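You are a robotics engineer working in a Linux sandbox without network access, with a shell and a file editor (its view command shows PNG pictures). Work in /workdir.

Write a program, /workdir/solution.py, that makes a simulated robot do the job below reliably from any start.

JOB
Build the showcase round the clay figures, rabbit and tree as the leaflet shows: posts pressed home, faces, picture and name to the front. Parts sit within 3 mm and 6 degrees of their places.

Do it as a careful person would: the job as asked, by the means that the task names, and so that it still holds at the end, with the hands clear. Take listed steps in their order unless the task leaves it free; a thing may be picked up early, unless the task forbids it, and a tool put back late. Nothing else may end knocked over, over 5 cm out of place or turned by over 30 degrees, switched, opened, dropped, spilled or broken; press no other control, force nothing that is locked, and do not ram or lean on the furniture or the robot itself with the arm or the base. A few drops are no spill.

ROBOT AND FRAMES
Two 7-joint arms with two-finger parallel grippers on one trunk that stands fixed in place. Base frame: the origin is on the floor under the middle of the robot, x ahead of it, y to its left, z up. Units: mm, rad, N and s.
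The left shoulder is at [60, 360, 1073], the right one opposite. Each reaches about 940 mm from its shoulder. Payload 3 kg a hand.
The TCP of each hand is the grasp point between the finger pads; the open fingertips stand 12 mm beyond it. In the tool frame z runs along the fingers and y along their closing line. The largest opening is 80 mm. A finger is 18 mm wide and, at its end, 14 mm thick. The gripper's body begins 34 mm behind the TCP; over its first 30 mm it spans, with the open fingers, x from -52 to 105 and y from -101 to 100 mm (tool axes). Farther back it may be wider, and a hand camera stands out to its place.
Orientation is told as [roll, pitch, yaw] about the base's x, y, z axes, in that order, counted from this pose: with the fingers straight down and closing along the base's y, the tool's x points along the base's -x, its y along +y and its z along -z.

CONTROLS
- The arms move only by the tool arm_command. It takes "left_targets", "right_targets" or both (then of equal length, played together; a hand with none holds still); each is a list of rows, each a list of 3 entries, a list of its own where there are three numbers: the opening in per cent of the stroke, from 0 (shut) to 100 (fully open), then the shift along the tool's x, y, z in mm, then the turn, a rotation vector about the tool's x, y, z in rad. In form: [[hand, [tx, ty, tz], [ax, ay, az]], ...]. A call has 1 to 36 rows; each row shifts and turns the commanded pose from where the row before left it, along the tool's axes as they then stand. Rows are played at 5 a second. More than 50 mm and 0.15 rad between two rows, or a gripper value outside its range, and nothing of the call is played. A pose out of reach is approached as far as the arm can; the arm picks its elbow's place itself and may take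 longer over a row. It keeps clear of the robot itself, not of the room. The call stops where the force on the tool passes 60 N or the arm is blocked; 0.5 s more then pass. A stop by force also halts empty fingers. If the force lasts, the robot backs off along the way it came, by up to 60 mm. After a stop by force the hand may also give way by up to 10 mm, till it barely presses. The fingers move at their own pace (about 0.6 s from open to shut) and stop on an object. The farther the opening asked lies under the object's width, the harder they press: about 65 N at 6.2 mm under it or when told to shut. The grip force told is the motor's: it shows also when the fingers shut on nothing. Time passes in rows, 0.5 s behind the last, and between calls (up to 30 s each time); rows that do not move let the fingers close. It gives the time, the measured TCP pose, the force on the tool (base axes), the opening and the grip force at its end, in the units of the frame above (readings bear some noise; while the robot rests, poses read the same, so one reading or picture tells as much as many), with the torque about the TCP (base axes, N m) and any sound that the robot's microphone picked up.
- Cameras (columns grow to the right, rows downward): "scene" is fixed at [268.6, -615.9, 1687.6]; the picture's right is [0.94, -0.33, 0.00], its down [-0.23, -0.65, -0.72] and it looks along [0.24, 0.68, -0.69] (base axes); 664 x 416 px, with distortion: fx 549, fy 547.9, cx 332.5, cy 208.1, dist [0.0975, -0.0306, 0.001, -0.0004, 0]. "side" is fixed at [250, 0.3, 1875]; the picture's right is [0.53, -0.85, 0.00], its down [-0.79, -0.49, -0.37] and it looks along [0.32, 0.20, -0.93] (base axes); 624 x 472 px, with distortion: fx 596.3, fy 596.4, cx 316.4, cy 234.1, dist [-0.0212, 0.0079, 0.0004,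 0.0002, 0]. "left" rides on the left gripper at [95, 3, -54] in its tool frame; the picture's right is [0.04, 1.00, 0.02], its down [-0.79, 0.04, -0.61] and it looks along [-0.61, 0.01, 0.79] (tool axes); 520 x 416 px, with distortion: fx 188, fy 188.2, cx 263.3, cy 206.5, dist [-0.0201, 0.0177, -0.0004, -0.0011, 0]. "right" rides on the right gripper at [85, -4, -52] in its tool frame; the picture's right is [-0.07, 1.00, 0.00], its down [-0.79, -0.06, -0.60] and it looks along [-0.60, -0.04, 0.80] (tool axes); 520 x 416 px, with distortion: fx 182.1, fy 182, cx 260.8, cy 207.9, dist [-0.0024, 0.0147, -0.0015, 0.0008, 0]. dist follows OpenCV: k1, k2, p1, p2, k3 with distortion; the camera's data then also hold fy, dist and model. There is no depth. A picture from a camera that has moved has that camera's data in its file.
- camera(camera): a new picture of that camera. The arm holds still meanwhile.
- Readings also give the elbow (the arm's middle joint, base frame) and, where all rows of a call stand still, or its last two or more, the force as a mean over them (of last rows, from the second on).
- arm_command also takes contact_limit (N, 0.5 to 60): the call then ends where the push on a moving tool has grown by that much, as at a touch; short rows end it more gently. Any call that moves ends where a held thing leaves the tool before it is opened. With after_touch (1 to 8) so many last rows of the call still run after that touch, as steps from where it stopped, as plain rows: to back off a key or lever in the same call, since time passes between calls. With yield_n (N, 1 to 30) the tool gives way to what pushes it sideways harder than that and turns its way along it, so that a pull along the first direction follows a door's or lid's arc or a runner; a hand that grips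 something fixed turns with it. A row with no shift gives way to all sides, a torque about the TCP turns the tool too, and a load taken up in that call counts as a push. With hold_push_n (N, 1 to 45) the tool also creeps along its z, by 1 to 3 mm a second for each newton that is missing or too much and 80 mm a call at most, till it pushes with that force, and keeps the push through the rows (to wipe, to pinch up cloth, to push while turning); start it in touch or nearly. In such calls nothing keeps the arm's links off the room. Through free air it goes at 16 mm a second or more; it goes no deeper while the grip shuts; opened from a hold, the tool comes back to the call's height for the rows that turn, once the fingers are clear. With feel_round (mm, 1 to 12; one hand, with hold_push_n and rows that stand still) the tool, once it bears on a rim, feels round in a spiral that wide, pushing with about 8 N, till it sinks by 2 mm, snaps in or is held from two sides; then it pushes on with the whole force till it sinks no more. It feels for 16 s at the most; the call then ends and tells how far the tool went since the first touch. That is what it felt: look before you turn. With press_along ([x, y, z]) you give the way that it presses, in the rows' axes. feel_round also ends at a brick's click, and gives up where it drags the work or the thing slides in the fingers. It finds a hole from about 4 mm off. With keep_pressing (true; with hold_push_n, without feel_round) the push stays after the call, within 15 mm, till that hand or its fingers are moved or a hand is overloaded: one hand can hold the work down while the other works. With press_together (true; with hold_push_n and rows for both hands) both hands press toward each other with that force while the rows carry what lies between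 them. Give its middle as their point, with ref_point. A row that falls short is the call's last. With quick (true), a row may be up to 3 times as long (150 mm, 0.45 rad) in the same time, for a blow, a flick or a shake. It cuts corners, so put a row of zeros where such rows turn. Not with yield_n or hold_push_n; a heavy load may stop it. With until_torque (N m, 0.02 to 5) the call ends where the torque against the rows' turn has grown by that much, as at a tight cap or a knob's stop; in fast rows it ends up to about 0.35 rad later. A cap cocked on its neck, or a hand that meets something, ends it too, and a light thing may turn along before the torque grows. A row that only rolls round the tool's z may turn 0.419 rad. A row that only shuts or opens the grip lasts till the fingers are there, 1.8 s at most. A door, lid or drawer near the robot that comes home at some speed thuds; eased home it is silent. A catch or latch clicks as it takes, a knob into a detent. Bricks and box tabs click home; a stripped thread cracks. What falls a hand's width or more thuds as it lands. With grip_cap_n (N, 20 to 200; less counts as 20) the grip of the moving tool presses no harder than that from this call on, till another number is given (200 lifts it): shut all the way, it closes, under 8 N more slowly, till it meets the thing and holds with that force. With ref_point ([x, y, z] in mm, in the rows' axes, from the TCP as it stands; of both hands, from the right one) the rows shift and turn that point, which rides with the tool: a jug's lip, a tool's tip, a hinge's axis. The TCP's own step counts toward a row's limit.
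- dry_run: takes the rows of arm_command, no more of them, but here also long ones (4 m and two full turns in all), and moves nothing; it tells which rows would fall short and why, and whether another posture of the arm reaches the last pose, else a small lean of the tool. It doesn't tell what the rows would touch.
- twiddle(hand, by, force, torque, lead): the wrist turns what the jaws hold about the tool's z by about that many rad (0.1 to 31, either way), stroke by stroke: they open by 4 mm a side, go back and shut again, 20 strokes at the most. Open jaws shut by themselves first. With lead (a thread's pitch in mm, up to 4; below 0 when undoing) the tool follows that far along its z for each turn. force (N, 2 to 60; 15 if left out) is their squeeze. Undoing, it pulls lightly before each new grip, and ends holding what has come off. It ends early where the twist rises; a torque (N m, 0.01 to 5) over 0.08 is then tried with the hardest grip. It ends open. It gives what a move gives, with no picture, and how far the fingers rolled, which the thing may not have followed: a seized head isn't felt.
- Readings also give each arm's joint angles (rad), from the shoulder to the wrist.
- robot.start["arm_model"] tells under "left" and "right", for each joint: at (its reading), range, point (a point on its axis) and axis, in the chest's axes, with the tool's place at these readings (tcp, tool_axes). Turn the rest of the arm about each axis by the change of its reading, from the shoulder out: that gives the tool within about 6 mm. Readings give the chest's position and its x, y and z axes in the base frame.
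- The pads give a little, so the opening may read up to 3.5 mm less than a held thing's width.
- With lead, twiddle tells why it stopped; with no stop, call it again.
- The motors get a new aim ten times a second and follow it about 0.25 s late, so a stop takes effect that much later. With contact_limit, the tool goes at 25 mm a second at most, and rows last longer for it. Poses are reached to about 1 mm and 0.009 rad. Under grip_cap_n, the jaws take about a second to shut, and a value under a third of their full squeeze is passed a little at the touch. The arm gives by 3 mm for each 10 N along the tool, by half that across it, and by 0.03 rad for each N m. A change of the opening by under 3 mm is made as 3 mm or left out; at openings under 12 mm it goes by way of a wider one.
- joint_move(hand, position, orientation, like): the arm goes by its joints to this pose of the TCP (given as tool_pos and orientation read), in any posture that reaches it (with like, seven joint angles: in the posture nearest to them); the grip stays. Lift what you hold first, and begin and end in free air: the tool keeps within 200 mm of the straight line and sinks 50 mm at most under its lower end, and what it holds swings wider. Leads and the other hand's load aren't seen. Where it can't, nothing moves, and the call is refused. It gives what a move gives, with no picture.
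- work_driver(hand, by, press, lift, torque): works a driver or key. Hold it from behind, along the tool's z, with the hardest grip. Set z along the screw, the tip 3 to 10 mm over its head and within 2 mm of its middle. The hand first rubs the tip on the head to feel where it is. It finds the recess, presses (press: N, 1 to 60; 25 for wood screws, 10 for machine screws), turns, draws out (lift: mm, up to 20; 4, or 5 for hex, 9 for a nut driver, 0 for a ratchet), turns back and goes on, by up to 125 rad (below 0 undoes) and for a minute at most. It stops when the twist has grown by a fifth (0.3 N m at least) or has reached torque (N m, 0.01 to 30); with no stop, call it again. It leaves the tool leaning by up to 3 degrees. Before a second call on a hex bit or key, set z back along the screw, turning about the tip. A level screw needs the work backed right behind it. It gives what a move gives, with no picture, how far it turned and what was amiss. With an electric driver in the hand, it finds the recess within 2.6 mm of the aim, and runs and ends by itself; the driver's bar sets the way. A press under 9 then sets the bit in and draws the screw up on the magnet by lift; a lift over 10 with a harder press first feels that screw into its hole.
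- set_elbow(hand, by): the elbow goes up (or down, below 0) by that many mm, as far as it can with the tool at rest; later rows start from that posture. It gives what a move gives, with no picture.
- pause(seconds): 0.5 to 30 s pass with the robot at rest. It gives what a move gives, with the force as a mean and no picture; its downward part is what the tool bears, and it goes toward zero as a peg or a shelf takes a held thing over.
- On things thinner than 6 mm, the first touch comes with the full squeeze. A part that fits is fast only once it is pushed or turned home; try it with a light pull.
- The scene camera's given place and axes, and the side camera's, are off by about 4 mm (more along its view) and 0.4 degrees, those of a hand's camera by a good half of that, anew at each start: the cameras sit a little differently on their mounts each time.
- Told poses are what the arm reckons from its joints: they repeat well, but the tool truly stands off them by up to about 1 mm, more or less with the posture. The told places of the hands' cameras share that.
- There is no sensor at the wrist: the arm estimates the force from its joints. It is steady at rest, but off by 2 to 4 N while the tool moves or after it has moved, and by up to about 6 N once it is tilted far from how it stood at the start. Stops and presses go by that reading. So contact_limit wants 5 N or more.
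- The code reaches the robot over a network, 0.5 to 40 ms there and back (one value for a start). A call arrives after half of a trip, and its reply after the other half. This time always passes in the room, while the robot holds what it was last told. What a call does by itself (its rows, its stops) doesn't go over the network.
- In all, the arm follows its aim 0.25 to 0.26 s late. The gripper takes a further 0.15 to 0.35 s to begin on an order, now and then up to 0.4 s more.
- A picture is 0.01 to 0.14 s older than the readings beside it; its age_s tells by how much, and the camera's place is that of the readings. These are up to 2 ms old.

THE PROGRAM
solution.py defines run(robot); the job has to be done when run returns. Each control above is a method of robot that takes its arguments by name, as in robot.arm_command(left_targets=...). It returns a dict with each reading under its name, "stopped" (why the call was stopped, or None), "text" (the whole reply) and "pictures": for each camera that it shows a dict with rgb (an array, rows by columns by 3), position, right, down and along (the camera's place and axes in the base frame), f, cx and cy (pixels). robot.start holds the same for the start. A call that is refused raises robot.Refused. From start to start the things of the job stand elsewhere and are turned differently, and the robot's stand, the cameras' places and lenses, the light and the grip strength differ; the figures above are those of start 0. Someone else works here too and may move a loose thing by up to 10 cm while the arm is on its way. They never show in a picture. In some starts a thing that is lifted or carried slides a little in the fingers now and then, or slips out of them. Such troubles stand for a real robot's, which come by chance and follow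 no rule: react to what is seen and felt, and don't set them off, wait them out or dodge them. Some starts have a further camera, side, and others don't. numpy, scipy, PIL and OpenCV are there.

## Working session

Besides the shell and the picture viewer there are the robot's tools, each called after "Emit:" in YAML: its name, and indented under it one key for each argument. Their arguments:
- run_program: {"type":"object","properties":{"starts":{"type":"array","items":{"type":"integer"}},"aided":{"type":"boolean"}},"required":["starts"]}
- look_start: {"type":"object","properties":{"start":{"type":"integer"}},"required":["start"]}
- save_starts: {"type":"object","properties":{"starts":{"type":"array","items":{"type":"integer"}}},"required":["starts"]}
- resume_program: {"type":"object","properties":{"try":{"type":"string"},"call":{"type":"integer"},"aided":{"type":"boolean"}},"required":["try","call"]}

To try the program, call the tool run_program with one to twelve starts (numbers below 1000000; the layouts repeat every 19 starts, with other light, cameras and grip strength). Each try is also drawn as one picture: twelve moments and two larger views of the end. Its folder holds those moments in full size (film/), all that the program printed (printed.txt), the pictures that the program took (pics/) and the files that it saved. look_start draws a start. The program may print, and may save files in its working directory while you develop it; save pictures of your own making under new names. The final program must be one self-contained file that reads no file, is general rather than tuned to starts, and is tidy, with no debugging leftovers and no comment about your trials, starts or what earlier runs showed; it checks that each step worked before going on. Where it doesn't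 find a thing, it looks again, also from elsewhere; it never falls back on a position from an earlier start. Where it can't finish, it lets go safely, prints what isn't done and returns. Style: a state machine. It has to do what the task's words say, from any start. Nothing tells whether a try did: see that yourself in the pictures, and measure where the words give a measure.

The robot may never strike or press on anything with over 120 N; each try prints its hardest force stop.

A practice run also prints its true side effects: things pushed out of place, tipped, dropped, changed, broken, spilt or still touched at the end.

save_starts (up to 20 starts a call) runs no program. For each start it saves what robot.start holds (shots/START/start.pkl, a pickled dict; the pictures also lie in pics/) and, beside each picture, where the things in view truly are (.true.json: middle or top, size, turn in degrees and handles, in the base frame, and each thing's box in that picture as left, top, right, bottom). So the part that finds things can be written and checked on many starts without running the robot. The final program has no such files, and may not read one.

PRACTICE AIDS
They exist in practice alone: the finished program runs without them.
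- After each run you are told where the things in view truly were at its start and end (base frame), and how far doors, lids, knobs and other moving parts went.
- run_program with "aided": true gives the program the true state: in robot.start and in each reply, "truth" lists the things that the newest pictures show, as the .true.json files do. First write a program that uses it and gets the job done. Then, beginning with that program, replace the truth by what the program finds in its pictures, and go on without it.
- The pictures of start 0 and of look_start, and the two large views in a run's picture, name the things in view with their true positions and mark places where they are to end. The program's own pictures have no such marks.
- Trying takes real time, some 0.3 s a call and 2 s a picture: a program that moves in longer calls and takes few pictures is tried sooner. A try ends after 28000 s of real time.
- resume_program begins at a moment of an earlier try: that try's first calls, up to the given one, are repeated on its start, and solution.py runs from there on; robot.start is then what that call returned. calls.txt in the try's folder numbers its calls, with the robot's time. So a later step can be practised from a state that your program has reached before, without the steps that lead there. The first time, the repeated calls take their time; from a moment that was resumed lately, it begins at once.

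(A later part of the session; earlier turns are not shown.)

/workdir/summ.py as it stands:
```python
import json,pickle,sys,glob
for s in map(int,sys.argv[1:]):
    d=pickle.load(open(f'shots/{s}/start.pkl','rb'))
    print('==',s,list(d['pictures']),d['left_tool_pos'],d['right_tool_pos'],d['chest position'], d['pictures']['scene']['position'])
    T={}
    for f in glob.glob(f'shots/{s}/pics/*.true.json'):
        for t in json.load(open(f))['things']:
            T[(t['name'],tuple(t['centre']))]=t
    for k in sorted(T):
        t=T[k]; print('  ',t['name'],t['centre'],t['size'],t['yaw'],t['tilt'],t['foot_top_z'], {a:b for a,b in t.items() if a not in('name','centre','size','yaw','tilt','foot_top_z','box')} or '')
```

View /workdir/v/a.png

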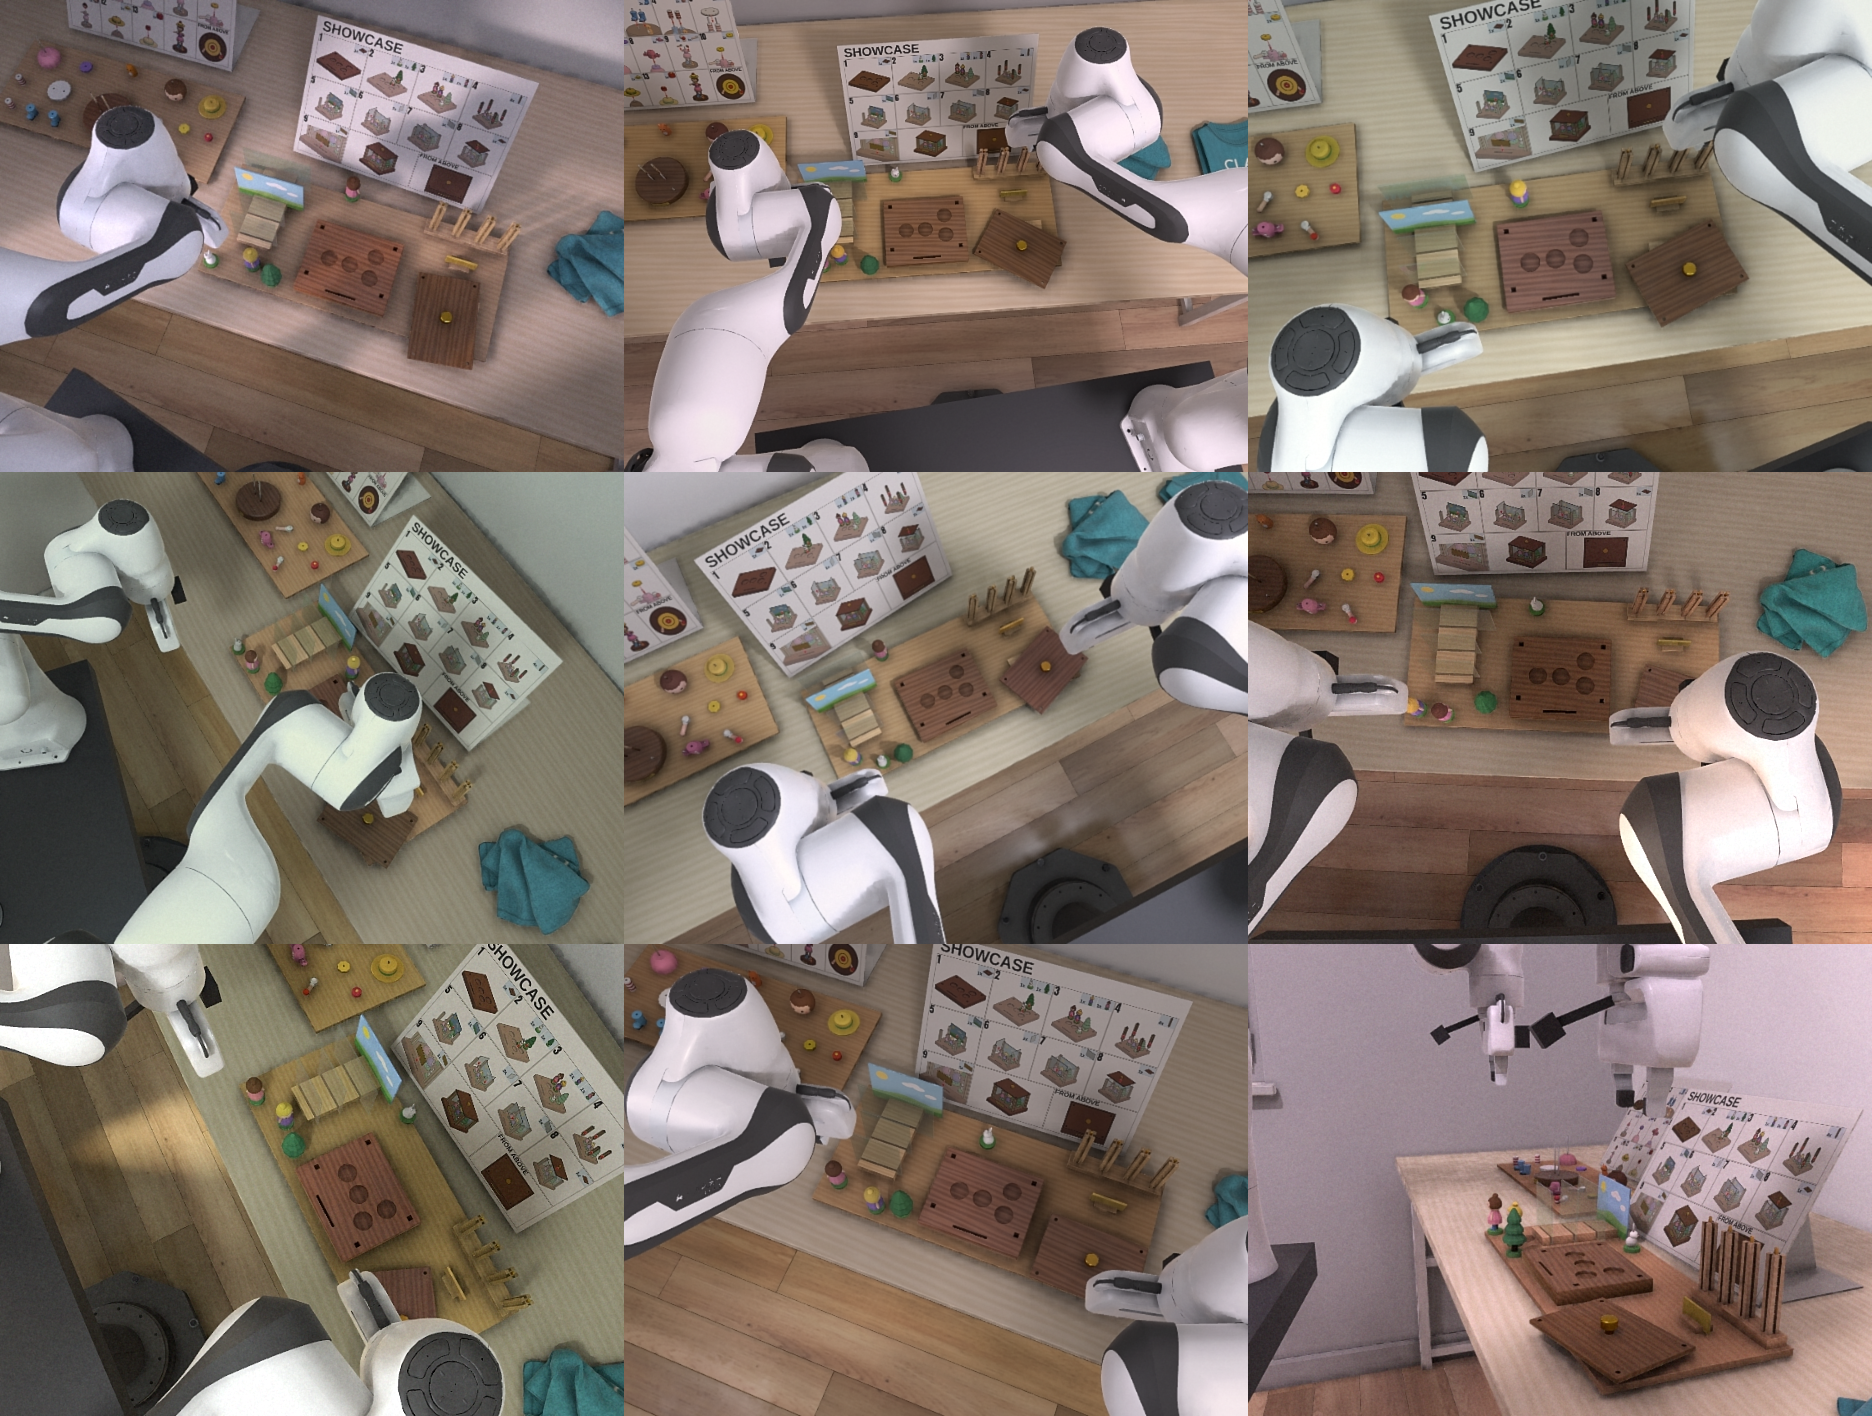

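View /workdir/v/b.png

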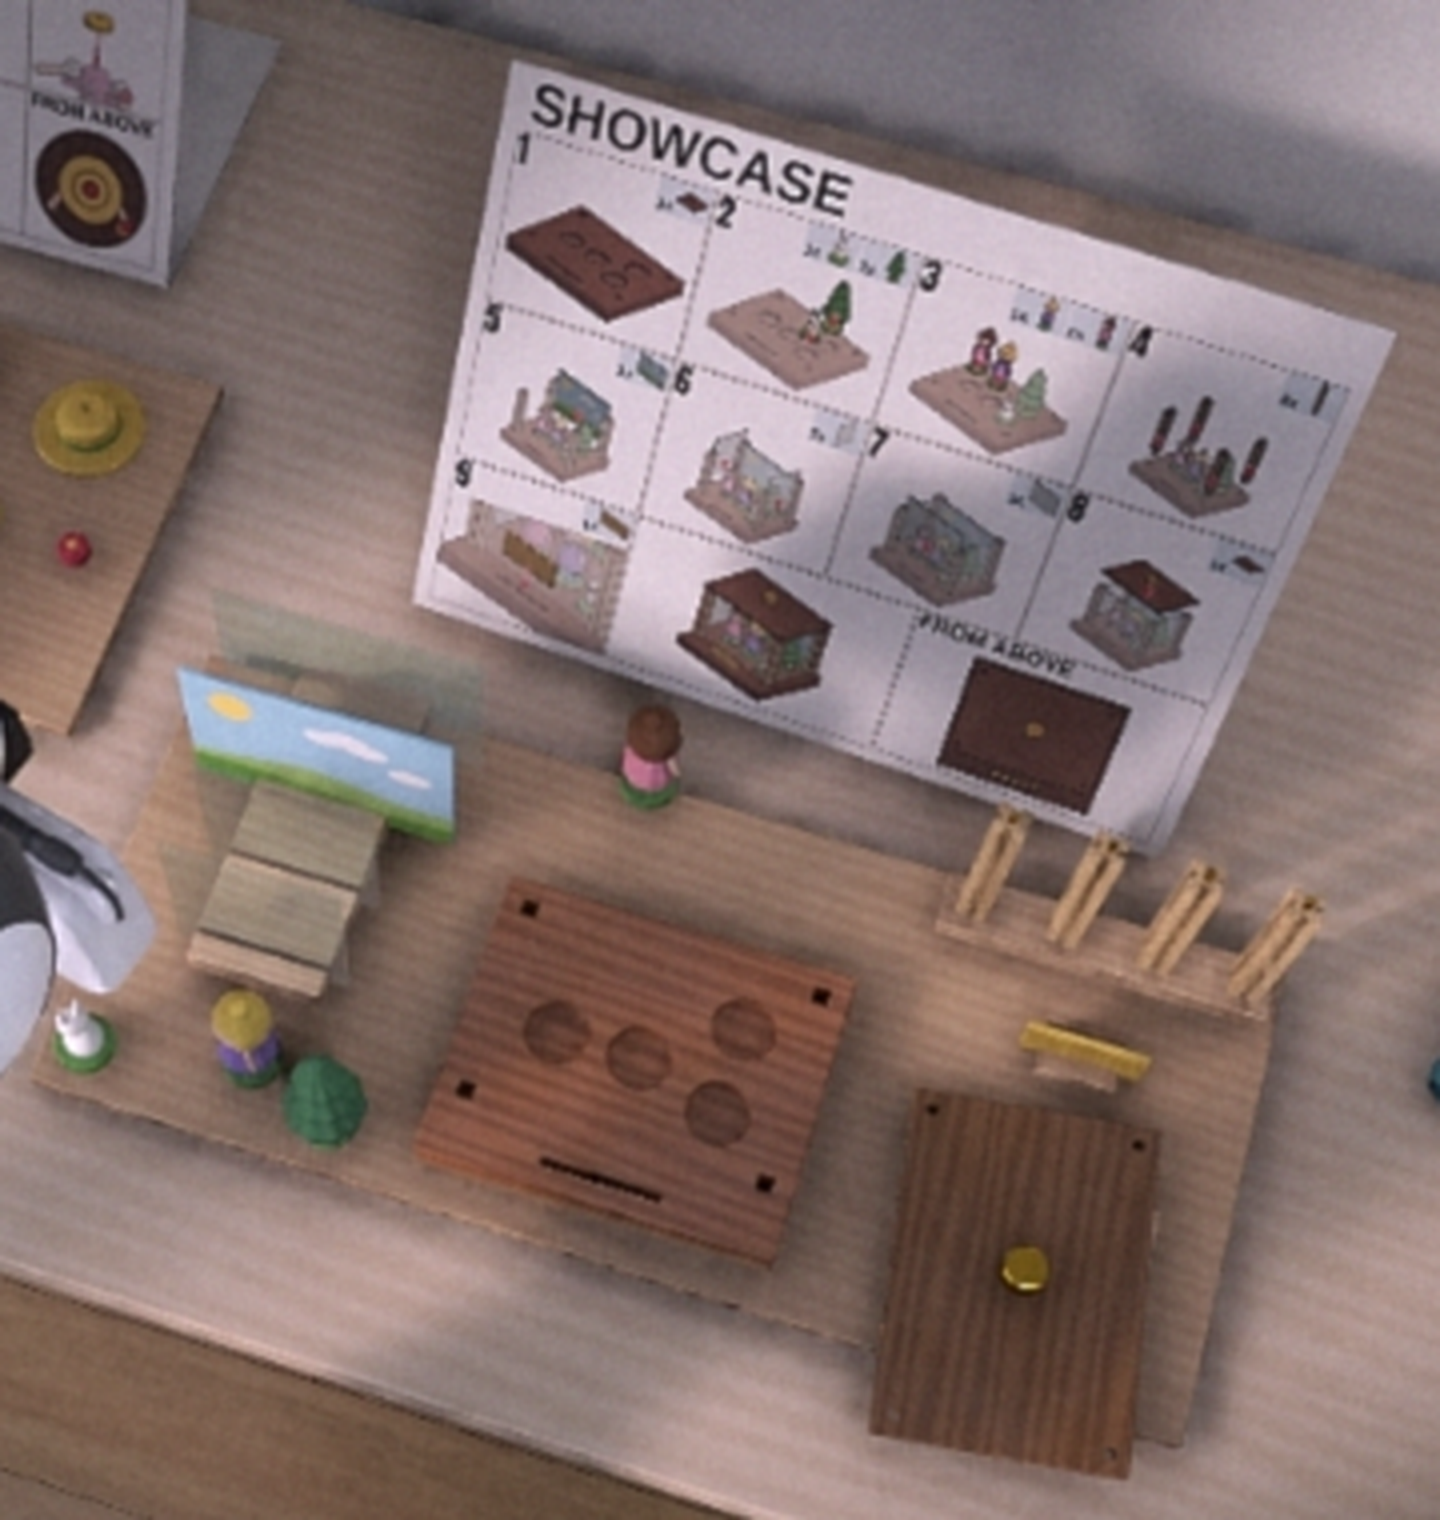

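```bash
cd /workdir; cat > summ2.py <<'E'
import json,pickle,sys,glob,numpy as np
def truth(s):
    T={}
    for f in glob.glob(f'shots/{s}/pics/*.true.json'):
        for t in json.load(open(f))['things']:
            T[(t['name'],tuple(t['centre']))]=t
    return [T[k] for k in sorted(T)]
if __name__=='__main__':
  for s in map(int,sys.argv[1:]):
    d=pickle.load(open(f'shots/{s}/start.pkl','rb'))
    T=truth(s)
    P=[t for t in T if 'plinth' in t['name']]
    if not P: print(s,'no plinth'); continue
    P=P[0]; a=np.radians(P['yaw']); k=P['size'][0]/180
    R=np.array([[np.cos(a),np.sin(a)],[-np.sin(a),np.cos(a)]])
    print('==',s,list(d['pictures']),P['centre'],P['yaw'],round(k,3),P['foot_top_z'])
    out=[]
    for t in T:
        if t is P or 'doll' in t['name'] or 'hat' in t['name']: continue
        q=R@(np.array(t['centre'][:2])-P['centre'][:2])/k
        n=t['name'].split()
        out.append(f"{n[0][:4]}{n[-1][:4]}({q[0]:.0f},{q[1]:.0f},{(t['yaw']-P['yaw']+180)%360-180:.0f})")
    print('   ',' '.join(out))
E
python3 summ2.py $(seq 0 18)
python3 -c "
from PIL import Image
W=Image.new('RGB',(664*3,416*3))
for i in range(9):
    im=Image.open(f'shots/{i+1}/pics/000_scene.png'); print(im.size); W.paste(im,(664*(i%3),416*(i//3)))
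W.save('v/a.png')
"
```

```text
== 0 ['scene', 'right', 'left', 'side'] [603.0, 146.0, 763.0] -77.0 1.011 [752.0, 774.0]
    goldplat(204,77,-180) greetree(-136,-70,144) groopost(134,137,83) groopost(181,136,-5) groopost(226,137,-180) groopost(272,137,-180) narrpane(-195,1,0) narrpane(-195,46,0) painback(-195,92,0) pinkfigu(-42,154,157) purpfigu(-182,-52,-49) showlid(202,-44,-82) whitrabb(-263,-71,-120) widepane(-196,137,0)
1 no plinth
== 2 ['scene', 'right', 'left', 'side'] [606.0, -67.0, 774.0] -102.0 1.028 [762.0, 785.0]
    goldplat(205,75,-180) greetree(-138,-65,73) groopost(274,136,-180) groopost(227,136,8) groopost(181,136,-173) groopost(135,135,-179) narrpane(-194,2,0) narrpane(-195,48,0) painback(-195,93,0) pinkfigu(-233,-30,4) purpfigu(-44,120,95) showlid(214,-49,-160) showboar(5,31,0) whitrabb(-191,-69,75) widepane(-195,138,0)
== 3 ['scene', 'right', 'left', 'side'] [634.0, 147.0, 761.0] -78.0 1.0 [750.0, 772.0]
    goldplat(206,74,-180) greetree(-139,-61,-142) groopost(136,135,-88) groopost(182,134,-180) groopost(228,134,-175) groopost(274,134,-180) narrpane(-195,4,0) narrpane(-195,49,0) painback(-194,138,0) pinkfigu(-209,-74,150) purpfigu(-80,109,166) showlid(217,-51,23) showboar(5,30,0) whitrabb(-267,-78,-157) widepane(-195,94,0)
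== 4 ['scene', 'right', 'left', 'side'] [694.0, 123.0, 765.0] -88.0 0.933 [754.0, 775.0]
    goldplat(206,73,-180) greetree(-138,-78,-98) groopost(137,135,-180) groopost(183,134,-180) groopost(229,134,-3) groopost(275,133,-180) narrpane(-195,4,0) narrpane(-194,49,0) painback(-195,94,0) pinkfigu(-85,150,127) purpfigu(-236,-38,-67) showlid(223,-50,22) whitrabb(-186,-71,164) widepane(-195,139,0)
== 5 ['scene', 'right', 'left', 'side'] [627.0, -88.0, 757.0] -94.0 1.022 [746.0, 768.0]
    goldplat(205,76,-180) greetree(-133,-51,130) groopost(273,137,-180) groopost(227,136,-91) groopost(181,136,-179) groopost(135,136,-180) narrpane(-195,2,0) narrpane(-196,47,0) painback(-196,137,0) pinkfigu(-207,-73,-168) purpfigu(-257,-66,156) showlid(223,-44,166) showboar(5,30,0) whitrabb(-52,136,-87) widepane(-196,92,0)
== 6 ['scene', 'right', 'left', 'side'] [678.0, -23.0, 766.0] -91.0 1.017 [754.0, 777.0]
    goldplat(206,73,-180) greetree(-125,-59,-100) groopost(274,134,-180) groopost(229,134,-180) groopost(183,134,96) groopost(136,134,-180) narrpane(-195,4,0) narrpane(-195,50,0) painback(-193,139,0) pinkfigu(-246,-74,-110) purpfigu(-179,-48,102) showlid(219,-36,-22) whitrabb(-91,153,127) widepane(-193,94,0)
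== 7 ['scene', 'right', 'left', 'side'] [640.0, -54.0, 755.0] -102.0 1.011 [744.0, 767.0]
    goldplat(205,75,-180) greetree(-125,-60,55) groopost(273,135,-177) groopost(227,135,-177) groopost(181,135,-180) groopost(135,135,-180) narrpane(-195,2,0) narrpane(-194,47,0) painback(-195,137,0) pinkfigu(-250,-50,-140) purpfigu(-169,-70,132) showlid(204,-40,-1) whitrabb(-29,117,-129) widepane(-195,92,0)
== 8 ['scene', 'right', 'left', 'side'] [603.0, 211.0, 765.0] -81.0 0.956 [754.0, 775.0]
    goldplat(206,74,-180) greetree(-132,-75,122) groopost(136,134,-179) groopost(182,134,92) groopost(228,134,-180) groopost(274,133,-180) narrpane(-196,1,0) narrpane(-196,49,0) painback(-195,139,0) pinkfigu(-263,-77,-33) purpfigu(-186,-59,15) showlid(212,-52,-164) showboar(5,30,0) whitrabb(-84,126,148) widepane(-195,93,0)
== 9 ['scene', 'right', 'left', 'side'] [556.0, 186.0, 761.0] -77.0 0.922 [751.0, 771.0]
    goldplat(205,75,-180) greetree(-132,-51,145) groopost(136,136,-180) groopost(181,135,-180) groopost(227,136,-172) groopost(274,135,-180) narrpane(-195,2,0) narrpane(-195,47,0) painback(-195,137,0) pinkfigu(-182,-81,-113) purpfigu(-256,-58,158) showlid(211,-30,87) showboar(6,30,0) whitrabb(-97,123,98) widepane(-196,92,0)
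== 10 ['scene', 'right', 'left', 'side'] [546.0, 6.0, 767.0] -91.0 1.0 [756.0, 778.0]
    goldplat(204,77,-180) greetree(-122,-75,164) groopost(272,137,-180) groopost(226,136,4) groopost(180,136,-180) groopost(134,135,-85) narrpane(-195,2,0) narrpane(-195,47,0) painback(-195,137,0) pinkfigu(-52,125,-178) purpfigu(-259,-57,107) showlid(210,-28,-24) showboar(4,30,0) whitrabb(-178,-51,-151) widepane(-196,92,0)
== 11 ['scene', 'right', 'left', 'side'] [710.0, -63.0, 758.0] -102.0 0.956 [748.0, 769.0]
    goldplat(206,75,-180) greetree(-134,-67,-86) groopost(273,134,-180) groopost(227,135,-180) groopost(181,135,-180) groopost(135,135,-180) narrpane(-195,-2,0) narrpane(-195,43,0) painback(-195,88,0) pinkfigu(-90,108,-161) purpfigu(-241,-42,175) showlid(203,-37,-172) showboar(5,30,0) whitrabb(-194,-52,-10) widepane(-195,137,0)
12 no plinth
== 13 ['scene', 'right', 'left', 'side'] [551.0, -28.0, 765.0] -100.0 0.933 [755.0, 775.0]
    goldplat(205,75,-180) greetree(-125,-61,0) groopost(273,136,91) groopost(227,136,-180) groopost(181,135,-180) groopost(135,136,-91) narrpane(-195,2,0) narrpane(-195,47,0) painback(-196,137,0) pinkfigu(-196,-73,-53) purpfigu(-262,-68,-135) showleaf(73,302,0) showlid(239,-42,77) whitrabb(-70,128,-10) widepane(-196,92,0)
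== 14 ['scene', 'right', 'left', 'side'] [549.0, -48.0, 773.0] -104.0 1.022 [762.0, 785.0]
    goldplat(206,73,-180) greetree(-149,-57,-164) groopost(274,134,0) groopost(228,133,92) groopost(181,134,-180) groopost(136,134,-95) narrpane(-196,4,0) narrpane(-195,49,0) painback(-194,139,0) pinkfigu(-73,154,64) purpfigu(-248,-55,-161) showlid(229,-34,-157) showboar(6,30,0) whitrabb(-195,-67,-4) widepane(-195,94,0)
15 no plinth
== 16 ['scene', 'right', 'left', 'side'] [628.0, 52.0, 773.0] -86.0 1.022 [761.0, 784.0]
    goldplat(198,59,176) greetree(-142,-70,133) groopost(135,136,-175) groopost(181,135,-5) groopost(227,135,96) groopost(273,135,-180) narrpane(-196,3,0) narrpane(-196,48,0) painback(-195,138,0) pinkfigu(-193,-64,-92) purpfigu(-75,127,17) showlid(202,-46,-179) showboar(5,30,0) whitrabb(-234,-56,-118) widepane(-196,93,0)
17 no plinth
== 18 ['scene', 'right', 'left', 'side'] [610.0, 171.0, 768.0] -75.0 0.961 [757.0, 778.0]
    goldplat(206,73,-180) greetree(-128,-69,27) groopost(136,134,91) groopost(182,133,-180) groopost(229,134,88) groopost(274,133,-180) narrpane(-195,3,0) narrpane(-195,48,0) painback(-195,93,0) pinkfigu(-228,-41,-77) purpfigu(-205,-78,5) showlid(215,-61,-39) showboar(6,30,0) whitrabb(-83,125,46) widepane(-195,138,0)
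(664, 416)
(664, 416)
(664, 416)
(664, 416)
(664, 416)
(664, 416)
(664, 416)
(664, 416)
(664, 416)
```

View /workdir/v/a.png

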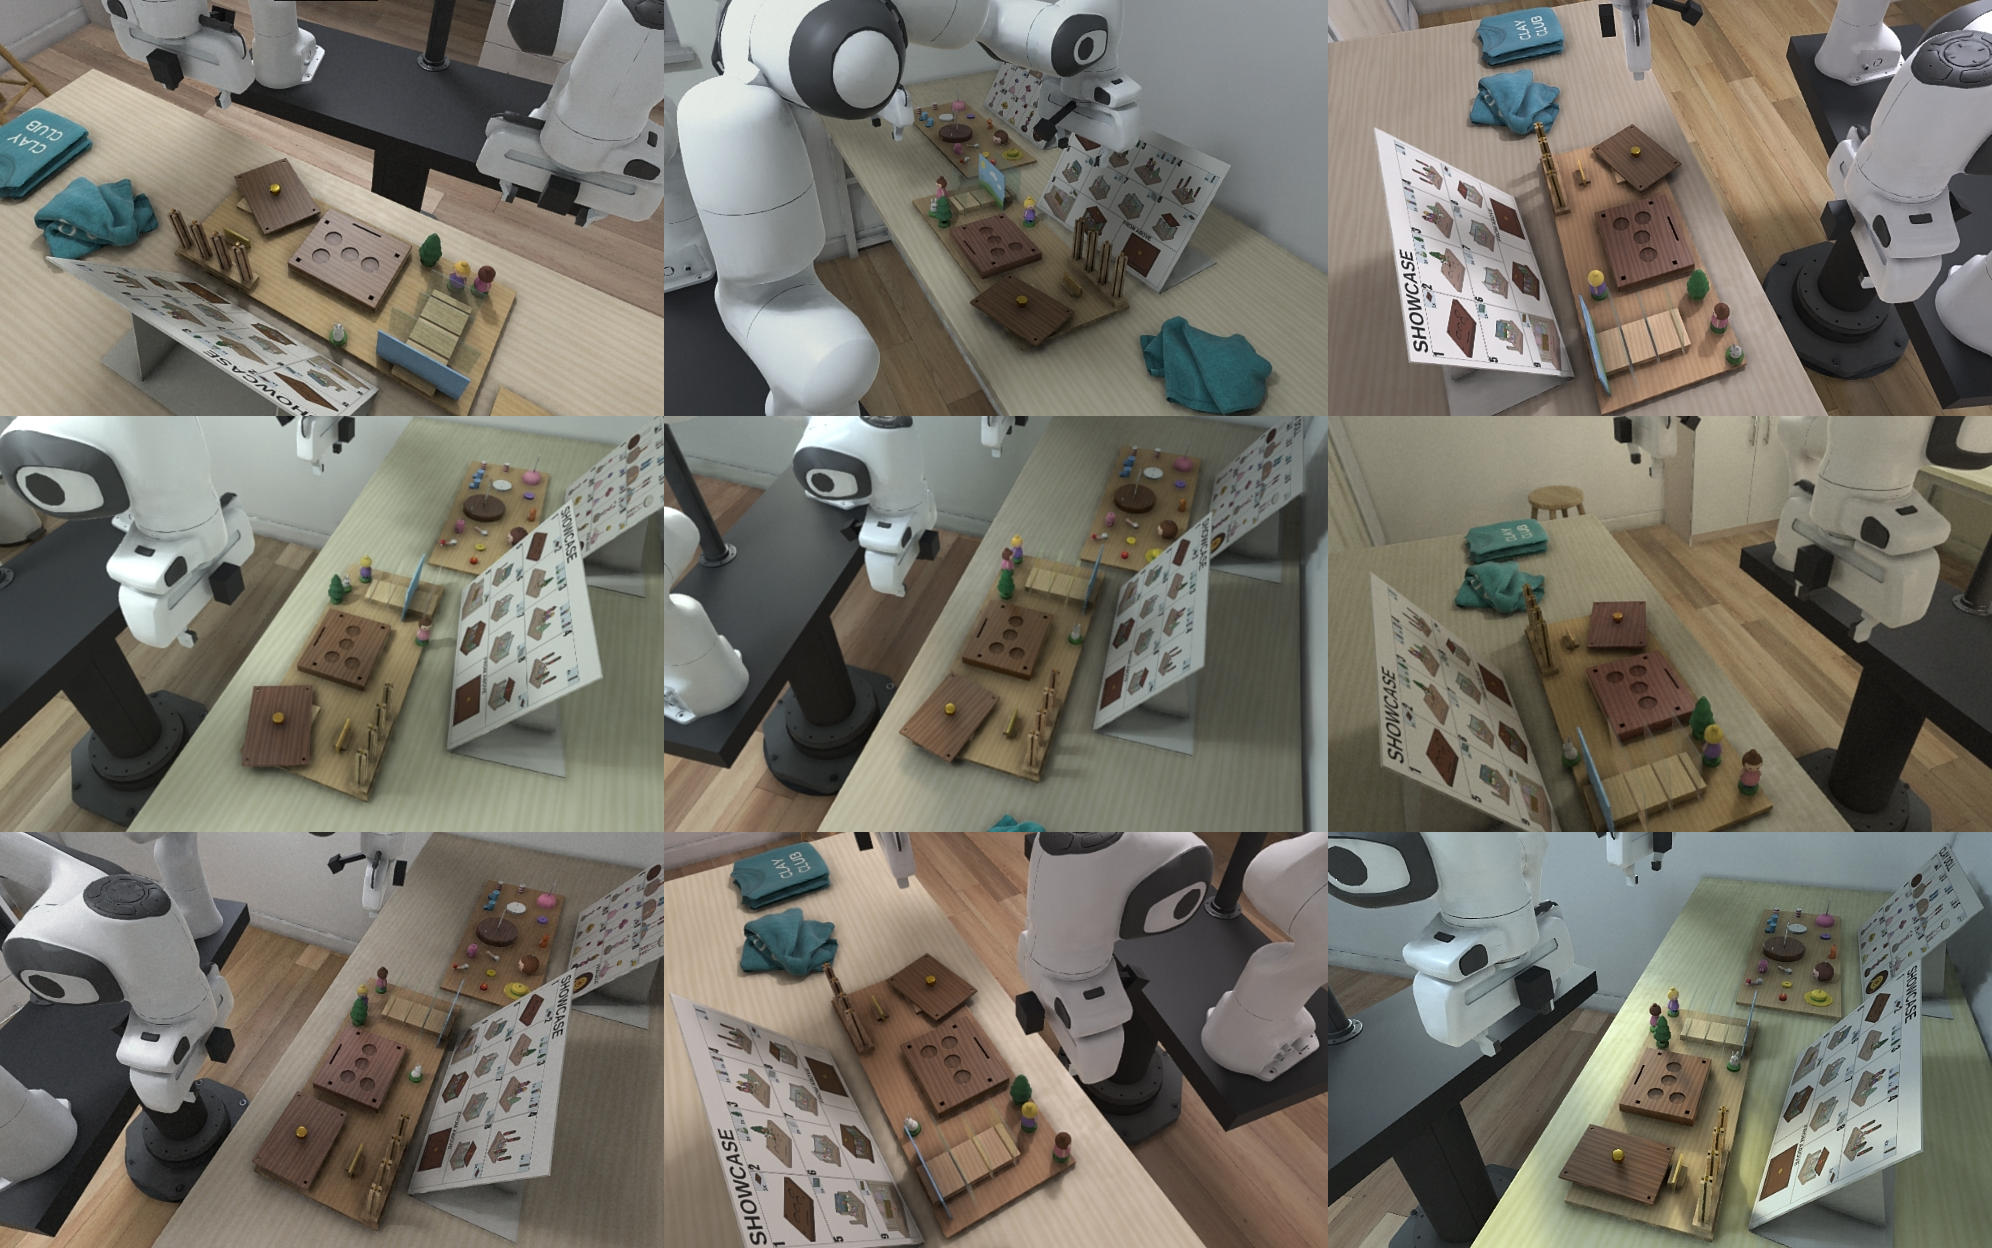

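```bash
cd /workdir; python3 summ.py 13 | grep -E "leaf|plinth|board|==" ; python3 summ.py 12 15 17 | grep -vE "doll|hat"; python3 - <<'E'
import pickle,numpy as np
for s in range(19):
    d=pickle.load(open(f'shots/{s}/start.pkl','rb'))
    o=[]
    for h in('left','right'):
        p=d['pictures'][h]; o.append((np.round(p['position']-d[h+'_tool_pos']).tolist(),p['f'],p['rgb'].shape[:2],np.round(p['along'],2).tolist()))
    print(s,d['left_tool_pos'],d['left_orientation'],d['right_tool_pos'],d['right_orientation'],o)
E
```

```text
== 13 ['scene', 'right', 'left', 'side'] [533.6, 169.2, 1099.6] [566.9, -291.0, 1091.6] [-0.1, -0.0, 1072.9] [-116.4 -807.  1554.7]
   oblong showcase plinth [551.0, -28.0, 765.0] [168.0, 140.0, 21.0] -100.0 0 [755.0, 775.0] 
   showcase leaflet [817.0, -144.0, 876.0] [420.0, 193.0, 265.0] -100.0 0 [743.0, 1009.0] 
== 12 ['scene', 'right', 'left', 'side'] [633.8, 191.6, 1017.6] [514.3, -414.8, 1064.0] [-0.0, -0.1, 1072.9] [1192.4   57.9 1511.7]
   gold name plate [736.0, -347.0, 771.0] [57.0, 4.0, 25.0] 80.0 0 [758.0, 783.0] 
   green clay tree [676.0, -13.0, 796.0] [38.0, 38.0, 80.0] 155.0 0 [756.0, 836.0] 
   grooved corner post [781.0, -421.0, 816.0] [15.0, 15.0, 112.0] 80.0 0 [759.0, 872.0] 
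   grooved corner post [789.0, -378.0, 816.0] [15.0, 15.0, 112.0] 80.0 0 [759.0, 872.0] 
   grooved corner post [797.0, -335.0, 816.0] [15.0, 15.0, 112.0] 80.0 0 [759.0, 872.0] 
   grooved corner post [805.0, -292.0, 816.0] [15.0, 15.0, 112.0] -102.0 0 [759.0, 872.0] 
   narrow clear pane [737.0, 40.0, 805.0] [86.0, 3.0, 93.0] -100.0 3 [758.0, 852.0] 
   narrow clear pane [779.0, 32.0, 805.0] [86.0, 3.0, 93.0] -100.0 3 [758.0, 852.0] 
   painted blue backdrop [822.0, 24.0, 805.0] [133.0, 3.0, 93.0] -100.0 3 [758.0, 852.0] 
   pink clay figure [821.0, -93.0, 793.0] [29.0, 29.0, 76.0] -5.0 0 [756.0, 831.0] 
   purple clay figure [691.0, 47.0, 793.0] [29.0, 29.0, 76.0] 172.0 0 [756.0, 831.0] 
   showcase lid [625.0, -343.0, 777.0] [162.0, 114.0, 24.0] -80.0 0 [765.0, 789.0] 
   white clay rabbit [672.0, 94.0, 779.0] [29.0, 29.0, 48.0] -109.0 0 [756.0, 803.0] 
   wide clear pane [864.0, 17.0, 805.0] [133.0, 3.0, 93.0] -100.0 3 [758.0, 852.0] 
== 15 ['scene', 'right', 'left', 'side'] [645.2, 258.4, 1012.2] [337.3, -675.7, 1007.0] [0.1, -0.1, 1072.9] [ -135.  -1030.4  2277.3]
   gold name plate [627.0, -314.0, 761.0] [61.0, 4.0, 27.0] 87.0 0 [748.0, 774.0] 
   green clay tree [519.0, 51.0, 787.0] [41.0, 41.0, 86.0] -171.0 0 [744.0, 831.0] 
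   grooved corner post [684.0, -386.0, 809.0] [16.0, 16.0, 121.0] 87.0 0 [749.0, 869.0] 
   grooved corner post [687.0, -339.0, 809.0] [16.0, 16.0, 121.0] 87.0 0 [749.0, 869.0] 
   grooved corner post [689.0, -292.0, 809.0] [16.0, 16.0, 121.0] -1.0 0 [749.0, 869.0] 
   grooved corner post [692.0, -245.0, 809.0] [16.0, 16.0, 121.0] -91.0 0 [749.0, 869.0] 
   narrow clear pane [575.0, 99.0, 798.0] [92.0, 3.0, 100.0] -93.0 3 [748.0, 848.0] 
   narrow clear pane [621.0, 97.0, 798.0] [92.0, 3.0, 100.0] -93.0 3 [748.0, 848.0] 
   painted blue backdrop [713.0, 92.0, 798.0] [143.0, 3.0, 100.0] -93.0 3 [748.0, 848.0] 
   pink clay figure [508.0, 121.0, 785.0] [31.0, 31.0, 81.0] 100.0 0 [744.0, 826.0] 
   purple clay figure [675.0, -19.0, 785.0] [31.0, 31.0, 81.0] 125.0 0 [744.0, 826.0] 
   showcase lid [533.0, -305.0, 768.0] [174.0, 123.0, 26.0] -80.0 0 [755.0, 780.0] 
   white clay rabbit [519.0, 181.0, 770.0] [31.0, 31.0, 51.0] 150.0 0 [744.0, 796.0] 
   wide clear pane [667.0, 94.0, 798.0] [143.0, 3.0, 100.0] -93.0 3 [748.0, 848.0] 
== 17 ['scene', 'right', 'left', 'side'] [597.1, 346.6, 1054.1] [493.2, -142.7, 1092.4] [-0.1, 0.1, 1072.9] [  89.6  604.7 1388.7]
   gold name plate [680.0, -63.0, 757.0] [60.0, 4.0, 26.0] 100.0 0 [744.0, 770.0] 
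   green clay tree [494.0, 232.0, 786.0] [40.0, 40.0, 84.0] -89.0 0 [744.0, 828.0] 
   grooved corner post [717.0, -3.0, 807.0] [16.0, 16.0, 118.0] 97.0 0 [748.0, 866.0] 
   grooved corner post [723.0, -49.0, 807.0] [16.0, 16.0, 118.0] -89.0 0 [748.0, 866.0] 
   grooved corner post [728.0, -94.0, 807.0] [16.0, 16.0, 118.0] 97.0 0 [748.0, 866.0] 
   grooved corner post [733.0, -140.0, 807.0] [16.0, 16.0, 118.0] 179.0 0 [748.0, 866.0] 
   narrow clear pane [548.0, 309.0, 796.0] [90.0, 3.0, 98.0] -83.0 3 [747.0, 845.0] 
   narrow clear pane [592.0, 314.0, 796.0] [90.0, 3.0, 98.0] -83.0 3 [747.0, 845.0] 
   painted blue backdrop [681.0, 324.0, 796.0] [140.0, 3.0, 98.0] -83.0 3 [747.0, 845.0] 
   pink clay figure [678.0, 204.0, 784.0] [30.0, 30.0, 79.0] -22.0 0 [744.0, 824.0] 
   purple clay figure [474.0, 278.0, 784.0] [30.0, 30.0, 79.0] -163.0 0 [744.0, 824.0] 
   showcase lid [558.0, -116.0, 767.0] [170.0, 120.0, 25.0] 114.0 0 [754.0, 779.0] 
   white clay rabbit [504.0, 341.0, 769.0] [30.0, 30.0, 50.0] 93.0 0 [744.0, 794.0] 
   wide clear pane [637.0, 319.0, 796.0] [140.0, 3.0, 98.0] -83.0 3 [747.0, 845.0] 
0 [451.9, 394.2, 995.4] [-0.002, 0.002, 0.002] [429.0, -559.8, 1005.4] [0.0, 0.0, 0.0] [([-96.0, 3.0, 55.0], 188.0, (416, 520), [0.61, 0.01, -0.79]), ([-85.0, -4.0, 51.0], 182.1, (416, 520), [0.6, -0.04, -0.8])]
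1 [510.0, 339.2, 1040.1] [0.004, 0.0, -0.004] [561.8, -173.2, 1090.6] [0.002, 0.0, 0.0] [([-84.0, 3.0, 48.0], 229.1, (416, 520), [0.61, 0.03, -0.79]), ([-86.0, 0.0, 50.0], 213.1, (416, 520), [0.51, 0.0, -0.86])]
2 [484.0, 170.4, 1022.6] [0.0, 0.0, 0.0] [611.8, -305.6, 1109.5] [0.0, 0.0, 0.002] [([-89.0, -1.0, 49.0], 178.7, (416, 520), [0.57, 0.01, -0.82]), ([-88.0, -1.0, 54.0], 203.2, (416, 520), [0.53, -0.05, -0.85])]
3 [367.2, 364.6, 1027.8] [0.0, 0.0, 0.0] [614.8, -35.3, 1056.4] [0.0, 0.0, 0.0] [([-90.0, 4.0, 53.0], 223.1, (416, 520), [0.53, 0.06, -0.85]), ([-85.0, 3.0, 52.0], 192.2, (416, 520), [0.56, -0.06, -0.83])]
4 [543.5, 381.6, 1021.5] [0.0, 0.002, 0.0] [604.5, -118.5, 1057.7] [0.0, 0.0, 0.0] [([-92.0, -5.0, 53.0], 207.5, (416, 520), [0.6, -0.05, -0.79]), ([-92.0, -2.0, 54.0], 232.5, (416, 520), [0.49, 0.04, -0.87])]
5 [536.7, 195.4, 1074.4] [0.0, 0.0, 0.0] [492.6, -242.3, 1069.5] [0.0, 0.0, 0.002] [([-92.0, 4.0, 51.0], 238.6, (416, 520), [0.63, 0.04, -0.78]), ([-90.0, -5.0, 48.0], 211.9, (416, 520), [0.52, -0.05, -0.85])]
6 [536.1, 237.0, 1063.5] [0.0, -0.003, 0.003] [560.5, -260.4, 1097.2] [0.0, 0.0, 0.0] [([-93.0, -1.0, 51.0], 222.7, (416, 520), [0.52, 0.04, -0.85]), ([-90.0, 2.0, 51.0], 226.9, (416, 520), [0.51, 0.06, -0.86])]
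7 [611.3, 222.8, 997.9] [0.0, 0.0, 0.0] [435.1, -284.3, 1011.3] [0.0, 0.0, 0.0] [([-91.0, 4.0, 52.0], 184.6, (416, 520), [0.51, 0.06, -0.86]), ([-89.0, 2.0, 54.0], 258.7, (416, 520), [0.49, -0.06, -0.87])]
8 [499.1, 407.0, 1041.3] [0.0, 0.002, 0.0] [600.7, -33.5, 1039.0] [0.0, 0.0, 0.0] [([-92.0, 3.0, 52.0], 246.9, (416, 520), [0.59, 0.02, -0.81]), ([-90.0, 6.0, 53.0], 183.5, (416, 520), [0.57, -0.02, -0.82])]
9 [380.7, 411.2, 1070.4] [0.0, 0.0, 0.0] [481.5, -60.5, 1044.7] [0.0, 0.0, 0.0] [([-93.0, -2.0, 50.0], 256.2, (416, 520), [0.58, 0.05, -0.81]), ([-93.0, -2.0, 51.0], 216.2, (416, 520), [0.49, 0.05, -0.87])]
10 [452.3, 247.6, 1009.2] [0.0, 0.0, 0.0] [488.3, -225.5, 1018.0] [0.0, 0.0, 0.0] [([-90.0, 4.0, 50.0], 216.7, (416, 520), [0.53, -0.05, -0.84]), ([-91.0, 5.0, 54.0], 242.0, (416, 520), [0.51, 0.06, -0.86])]
11 [390.8, 619.0, 990.4] [0.0, -0.002, 0.003] [565.8, -239.8, 1066.3] [0.0, 0.0, 0.0] [([-91.0, -4.0, 53.0], 235.7, (416, 520), [0.63, -0.01, -0.78]), ([-91.0, 6.0, 49.0], 188.1, (416, 520), [0.55, 0.04, -0.83])]
12 [633.8, 191.6, 1017.6] [0.0, 0.002, 0.0] [514.3, -414.8, 1064.0] [0.0, 0.0, 0.0] [([-89.0, 6.0, 50.0], 216.3, (416, 520), [0.53, 0.0, -0.85]), ([-91.0, 2.0, 53.0], 219.9, (416, 520), [0.52, -0.05, -0.85])]
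13 [533.6, 169.2, 1099.6] [0.0, 0.0, 0.0] [566.9, -291.0, 1091.6] [0.0, 0.0, -0.002] [([-87.0, 1.0, 54.0], 217.5, (416, 520), [0.53, -0.01, -0.85]), ([-85.0, 2.0, 50.0], 216.4, (416, 520), [0.5, -0.06, -0.86])]
14 [518.8, 129.4, 1036.7] [0.0, 0.0, 0.0] [586.6, -362.8, 1086.3] [0.0, 0.0, 0.0] [([-86.0, 5.0, 53.0], 188.1, (416, 520), [0.52, 0.06, -0.85]), ([-86.0, -3.0, 51.0], 224.4, (416, 520), [0.62, 0.05, -0.79])]
15 [645.2, 258.4, 1012.2] [0.0, 0.0, 0.0] [337.3, -675.7, 1007.0] [0.0, -0.002, 0.0] [([-91.0, -4.0, 52.0], 223.1, (416, 520), [0.52, 0.05, -0.85]), ([-89.0, -1.0, 51.0], 200.4, (416, 520), [0.49, 0.02, -0.87])]
16 [543.6, 298.0, 1091.5] [0.002, 0.0, -0.003] [581.9, -196.8, 1050.1] [0.0, 0.0, 0.0] [([-90.0, -5.0, 52.0], 221.2, (416, 520), [0.53, 0.06, -0.85]), ([-88.0, -6.0, 49.0], 237.3, (416, 520), [0.58, -0.02, -0.81])]
17 [597.1, 346.6, 1054.1] [0.0, 0.0, 0.0] [493.2, -142.7, 1092.4] [0.0, 0.0, 0.0] [([-87.0, -2.0, 53.0], 237.6, (416, 520), [0.5, -0.03, -0.86]), ([-91.0, 2.0, 50.0], 213.4, (416, 520), [0.58, 0.05, -0.81])]
18 [422.6, 311.7, 1078.0] [0.0, 0.0, 0.0] [436.3, -546.7, 1097.3] [0.002, 0.0, -0.002] [([-95.0, -0.0, 54.0], 213.5, (416, 520), [0.62, 0.02, -0.79]), ([-91.0, 5.0, 52.0], 197.8, (416, 520), [0.62, 0.05, -0.78])]
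```

```bash
cd /workdir; mkdir -p dev; cat > dev/xlib.py <<'E'
import numpy as np, pickle, time
from scipy.spatial.transform import Rotation as Rot
R0=np.diag([-1.,1.,-1.])
def rpy(r,p,y): return Rot.from_euler('xyz',[r,p,y]).as_matrix()@R0
LOG=[]
class Arm:
    def __init__(s,robot,h):
        s.r=robot; s.h=h; s.last=robot.start; s.g=min(100,robot.start[h+'_opening']/0.8)
    @property
    def p(s): return np.array(s.last[s.h+'_tool_pos'],float)
    @property
    def R(s): return rpy(*s.last[s.h+'_orientation'])
    @property
    def F(s): return np.array(s.last[s.h+'_contact_force'],float)
    def cmd(s,rows,**kw):
        s.last=s.r.arm_command(**{s.h+'_targets':rows},**kw)
        LOG.append(('cmd',s.h,rows,kw,s.last))
        if s.last['stopped']: print('STOP',s.last['stopped'])
        return s.last
    def rows(s,p,R,step=40,ang=0.12,p0=None,Ra=None):
        p0=s.p if p0 is None else p0; Ra=s.R if Ra is None else Ra
        rv=Rot.from_matrix(Ra.T@R).as_rotvec(); d=np.array(p)-p0
        n=int(max(1,np.ceil(np.linalg.norm(d)/step),np.ceil(np.linalg.norm(rv)/ang)))
        out=[]
        for i in range(n):
            Ri=Ra@Rot.from_rotvec(rv*i/n).as_matrix()
            out.append([s.g,(Ri.T@d/n).tolist(),(rv/n).tolist()])
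        return out
    def go(s,p,R=None,step=40,ang=0.12,quiet=False,**kw):
        R=s.R if R is None else R
        rows=s.rows(p,R,step,ang)
        for i in range(0,len(rows),36):
            r=s.cmd(rows[i:i+36],**kw)
            if r['stopped']: break
        if not quiet: print(s.h,'t=%.1f'%r['time'],'go',np.round(p,1),'err',np.round(s.p-p,1),np.round(Rot.from_matrix(s.R@R.T).as_rotvec(),3),'F',s.F,'open',r[s.h+'_opening'],r[s.h+'_grip_force'],'q',r[s.h+'_joint angles'])
        return r
    def grip(s,mm,**kw):
        s.g=mm/0.8
        r=s.cmd([[s.g,[0,0,0],[0,0,0]]],**kw)
        print(s.h,'grip',mm,r[s.h+'_opening'],r[s.h+'_grip_force'],s.p,s.F)
        return r
    def shot(s,tag='',cam=None):
        r=s.r.camera(camera=cam or s.h); LOG.append(('cam',cam or s.h,tag,None,r)); return r
def dump():
    pickle.dump(LOG,open('log.pkl','wb'))
E
cat > dev/e1.py <<'E'
def run(robot):
    try: main(robot)
    finally: dump()
def main(robot):
    T=robot.start['truth']; print(T)
    LOG.append(('start',None,None,None,robot.start))
    L=Arm(robot,'left'); Rr=Arm(robot,'right')
    c=np.array([603,146,752.]); a=np.radians(-77); k=1.011
    ex=np.array([np.cos(a),np.sin(a),0]); ey=np.array([-np.sin(a),np.cos(a),0]); ez=np.array([0,0,1.])
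    W=lambda x,y,z: c+k*(x*ex+y*ey+z*ez)
    yaw=a+np.pi/2
    r=Rr.go(W(205,0,250),rpy(0,0,yaw)); print(r['text']); print(r.keys(), r['pictures'].keys())
    r=Rr.shot(); print(r['text'])
    Rr.go(W(205,135,145),rpy(0,0,yaw)); Rr.shot()
    Rr.go(W(181,165,145),rpy(0,0.3,yaw)); Rr.shot()
    Rr.go(W(205,60,160),rpy(0,0,yaw))
    Rr.go(W(205,60,60),rpy(0,0,yaw)); Rr.shot()
    Rr.go(W(205,60,75),rpy(0,-0.6,yaw)); Rr.shot()
    Rr.go(W(205,20,80),rpy(0,0,yaw)); Rr.shot()
    Rr.go(W(205,-120,60),rpy(0,-0.5,yaw)); Rr.shot()
    Rr.go(W(150,-50,160),rpy(0,0,yaw))
    Rr.go(W(0,60,110),rpy(0,0,yaw)); Rr.shot()
    Rr.go(W(40,20,50),rpy(0,0,yaw)); Rr.shot()
    Rr.go(W(40,20,200),rpy(0,-0.4,yaw))
    for x in (190,70,-50):
        Rr.go(W(x,180,200),rpy(0,-0.6,yaw)); Rr.shot()
    Rr.go(W(40,150,110),rpy(0,-0.6,yaw)); Rr.shot()
    Rr.go(W(40,100,250),rpy(0,0,yaw))
    Rr.go([450,-400,1050],rpy(0,0,0))
    L.go(W(-195,60,160),rpy(0,0,yaw)); L.shot()
    L.go(W(-195,130,130),rpy(0,0,yaw)); L.shot()
    L.go(W(-195,-40,130),rpy(0,0,yaw)); L.shot()
    L.go(W(-195,-50,125),rpy(0,0,yaw+1.2)); L.shot()
    L.go(W(-195,-50,125),rpy(0,0,yaw-1.2)); L.shot()
    L.go(W(-260,-70,90),rpy(0,0,yaw-1.8)); L.shot()
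    L.go(W(-260,-70,160),rpy(0,0,yaw-1.57))
    L.go(W(-195,70,130),rpy(0,0,yaw-1.57)); L.shot()
    L.go(W(-195,0,250),rpy(0,0,yaw))
E
cat dev/xlib.py dev/e1.py > solution.py
```

```text
(no output)
```

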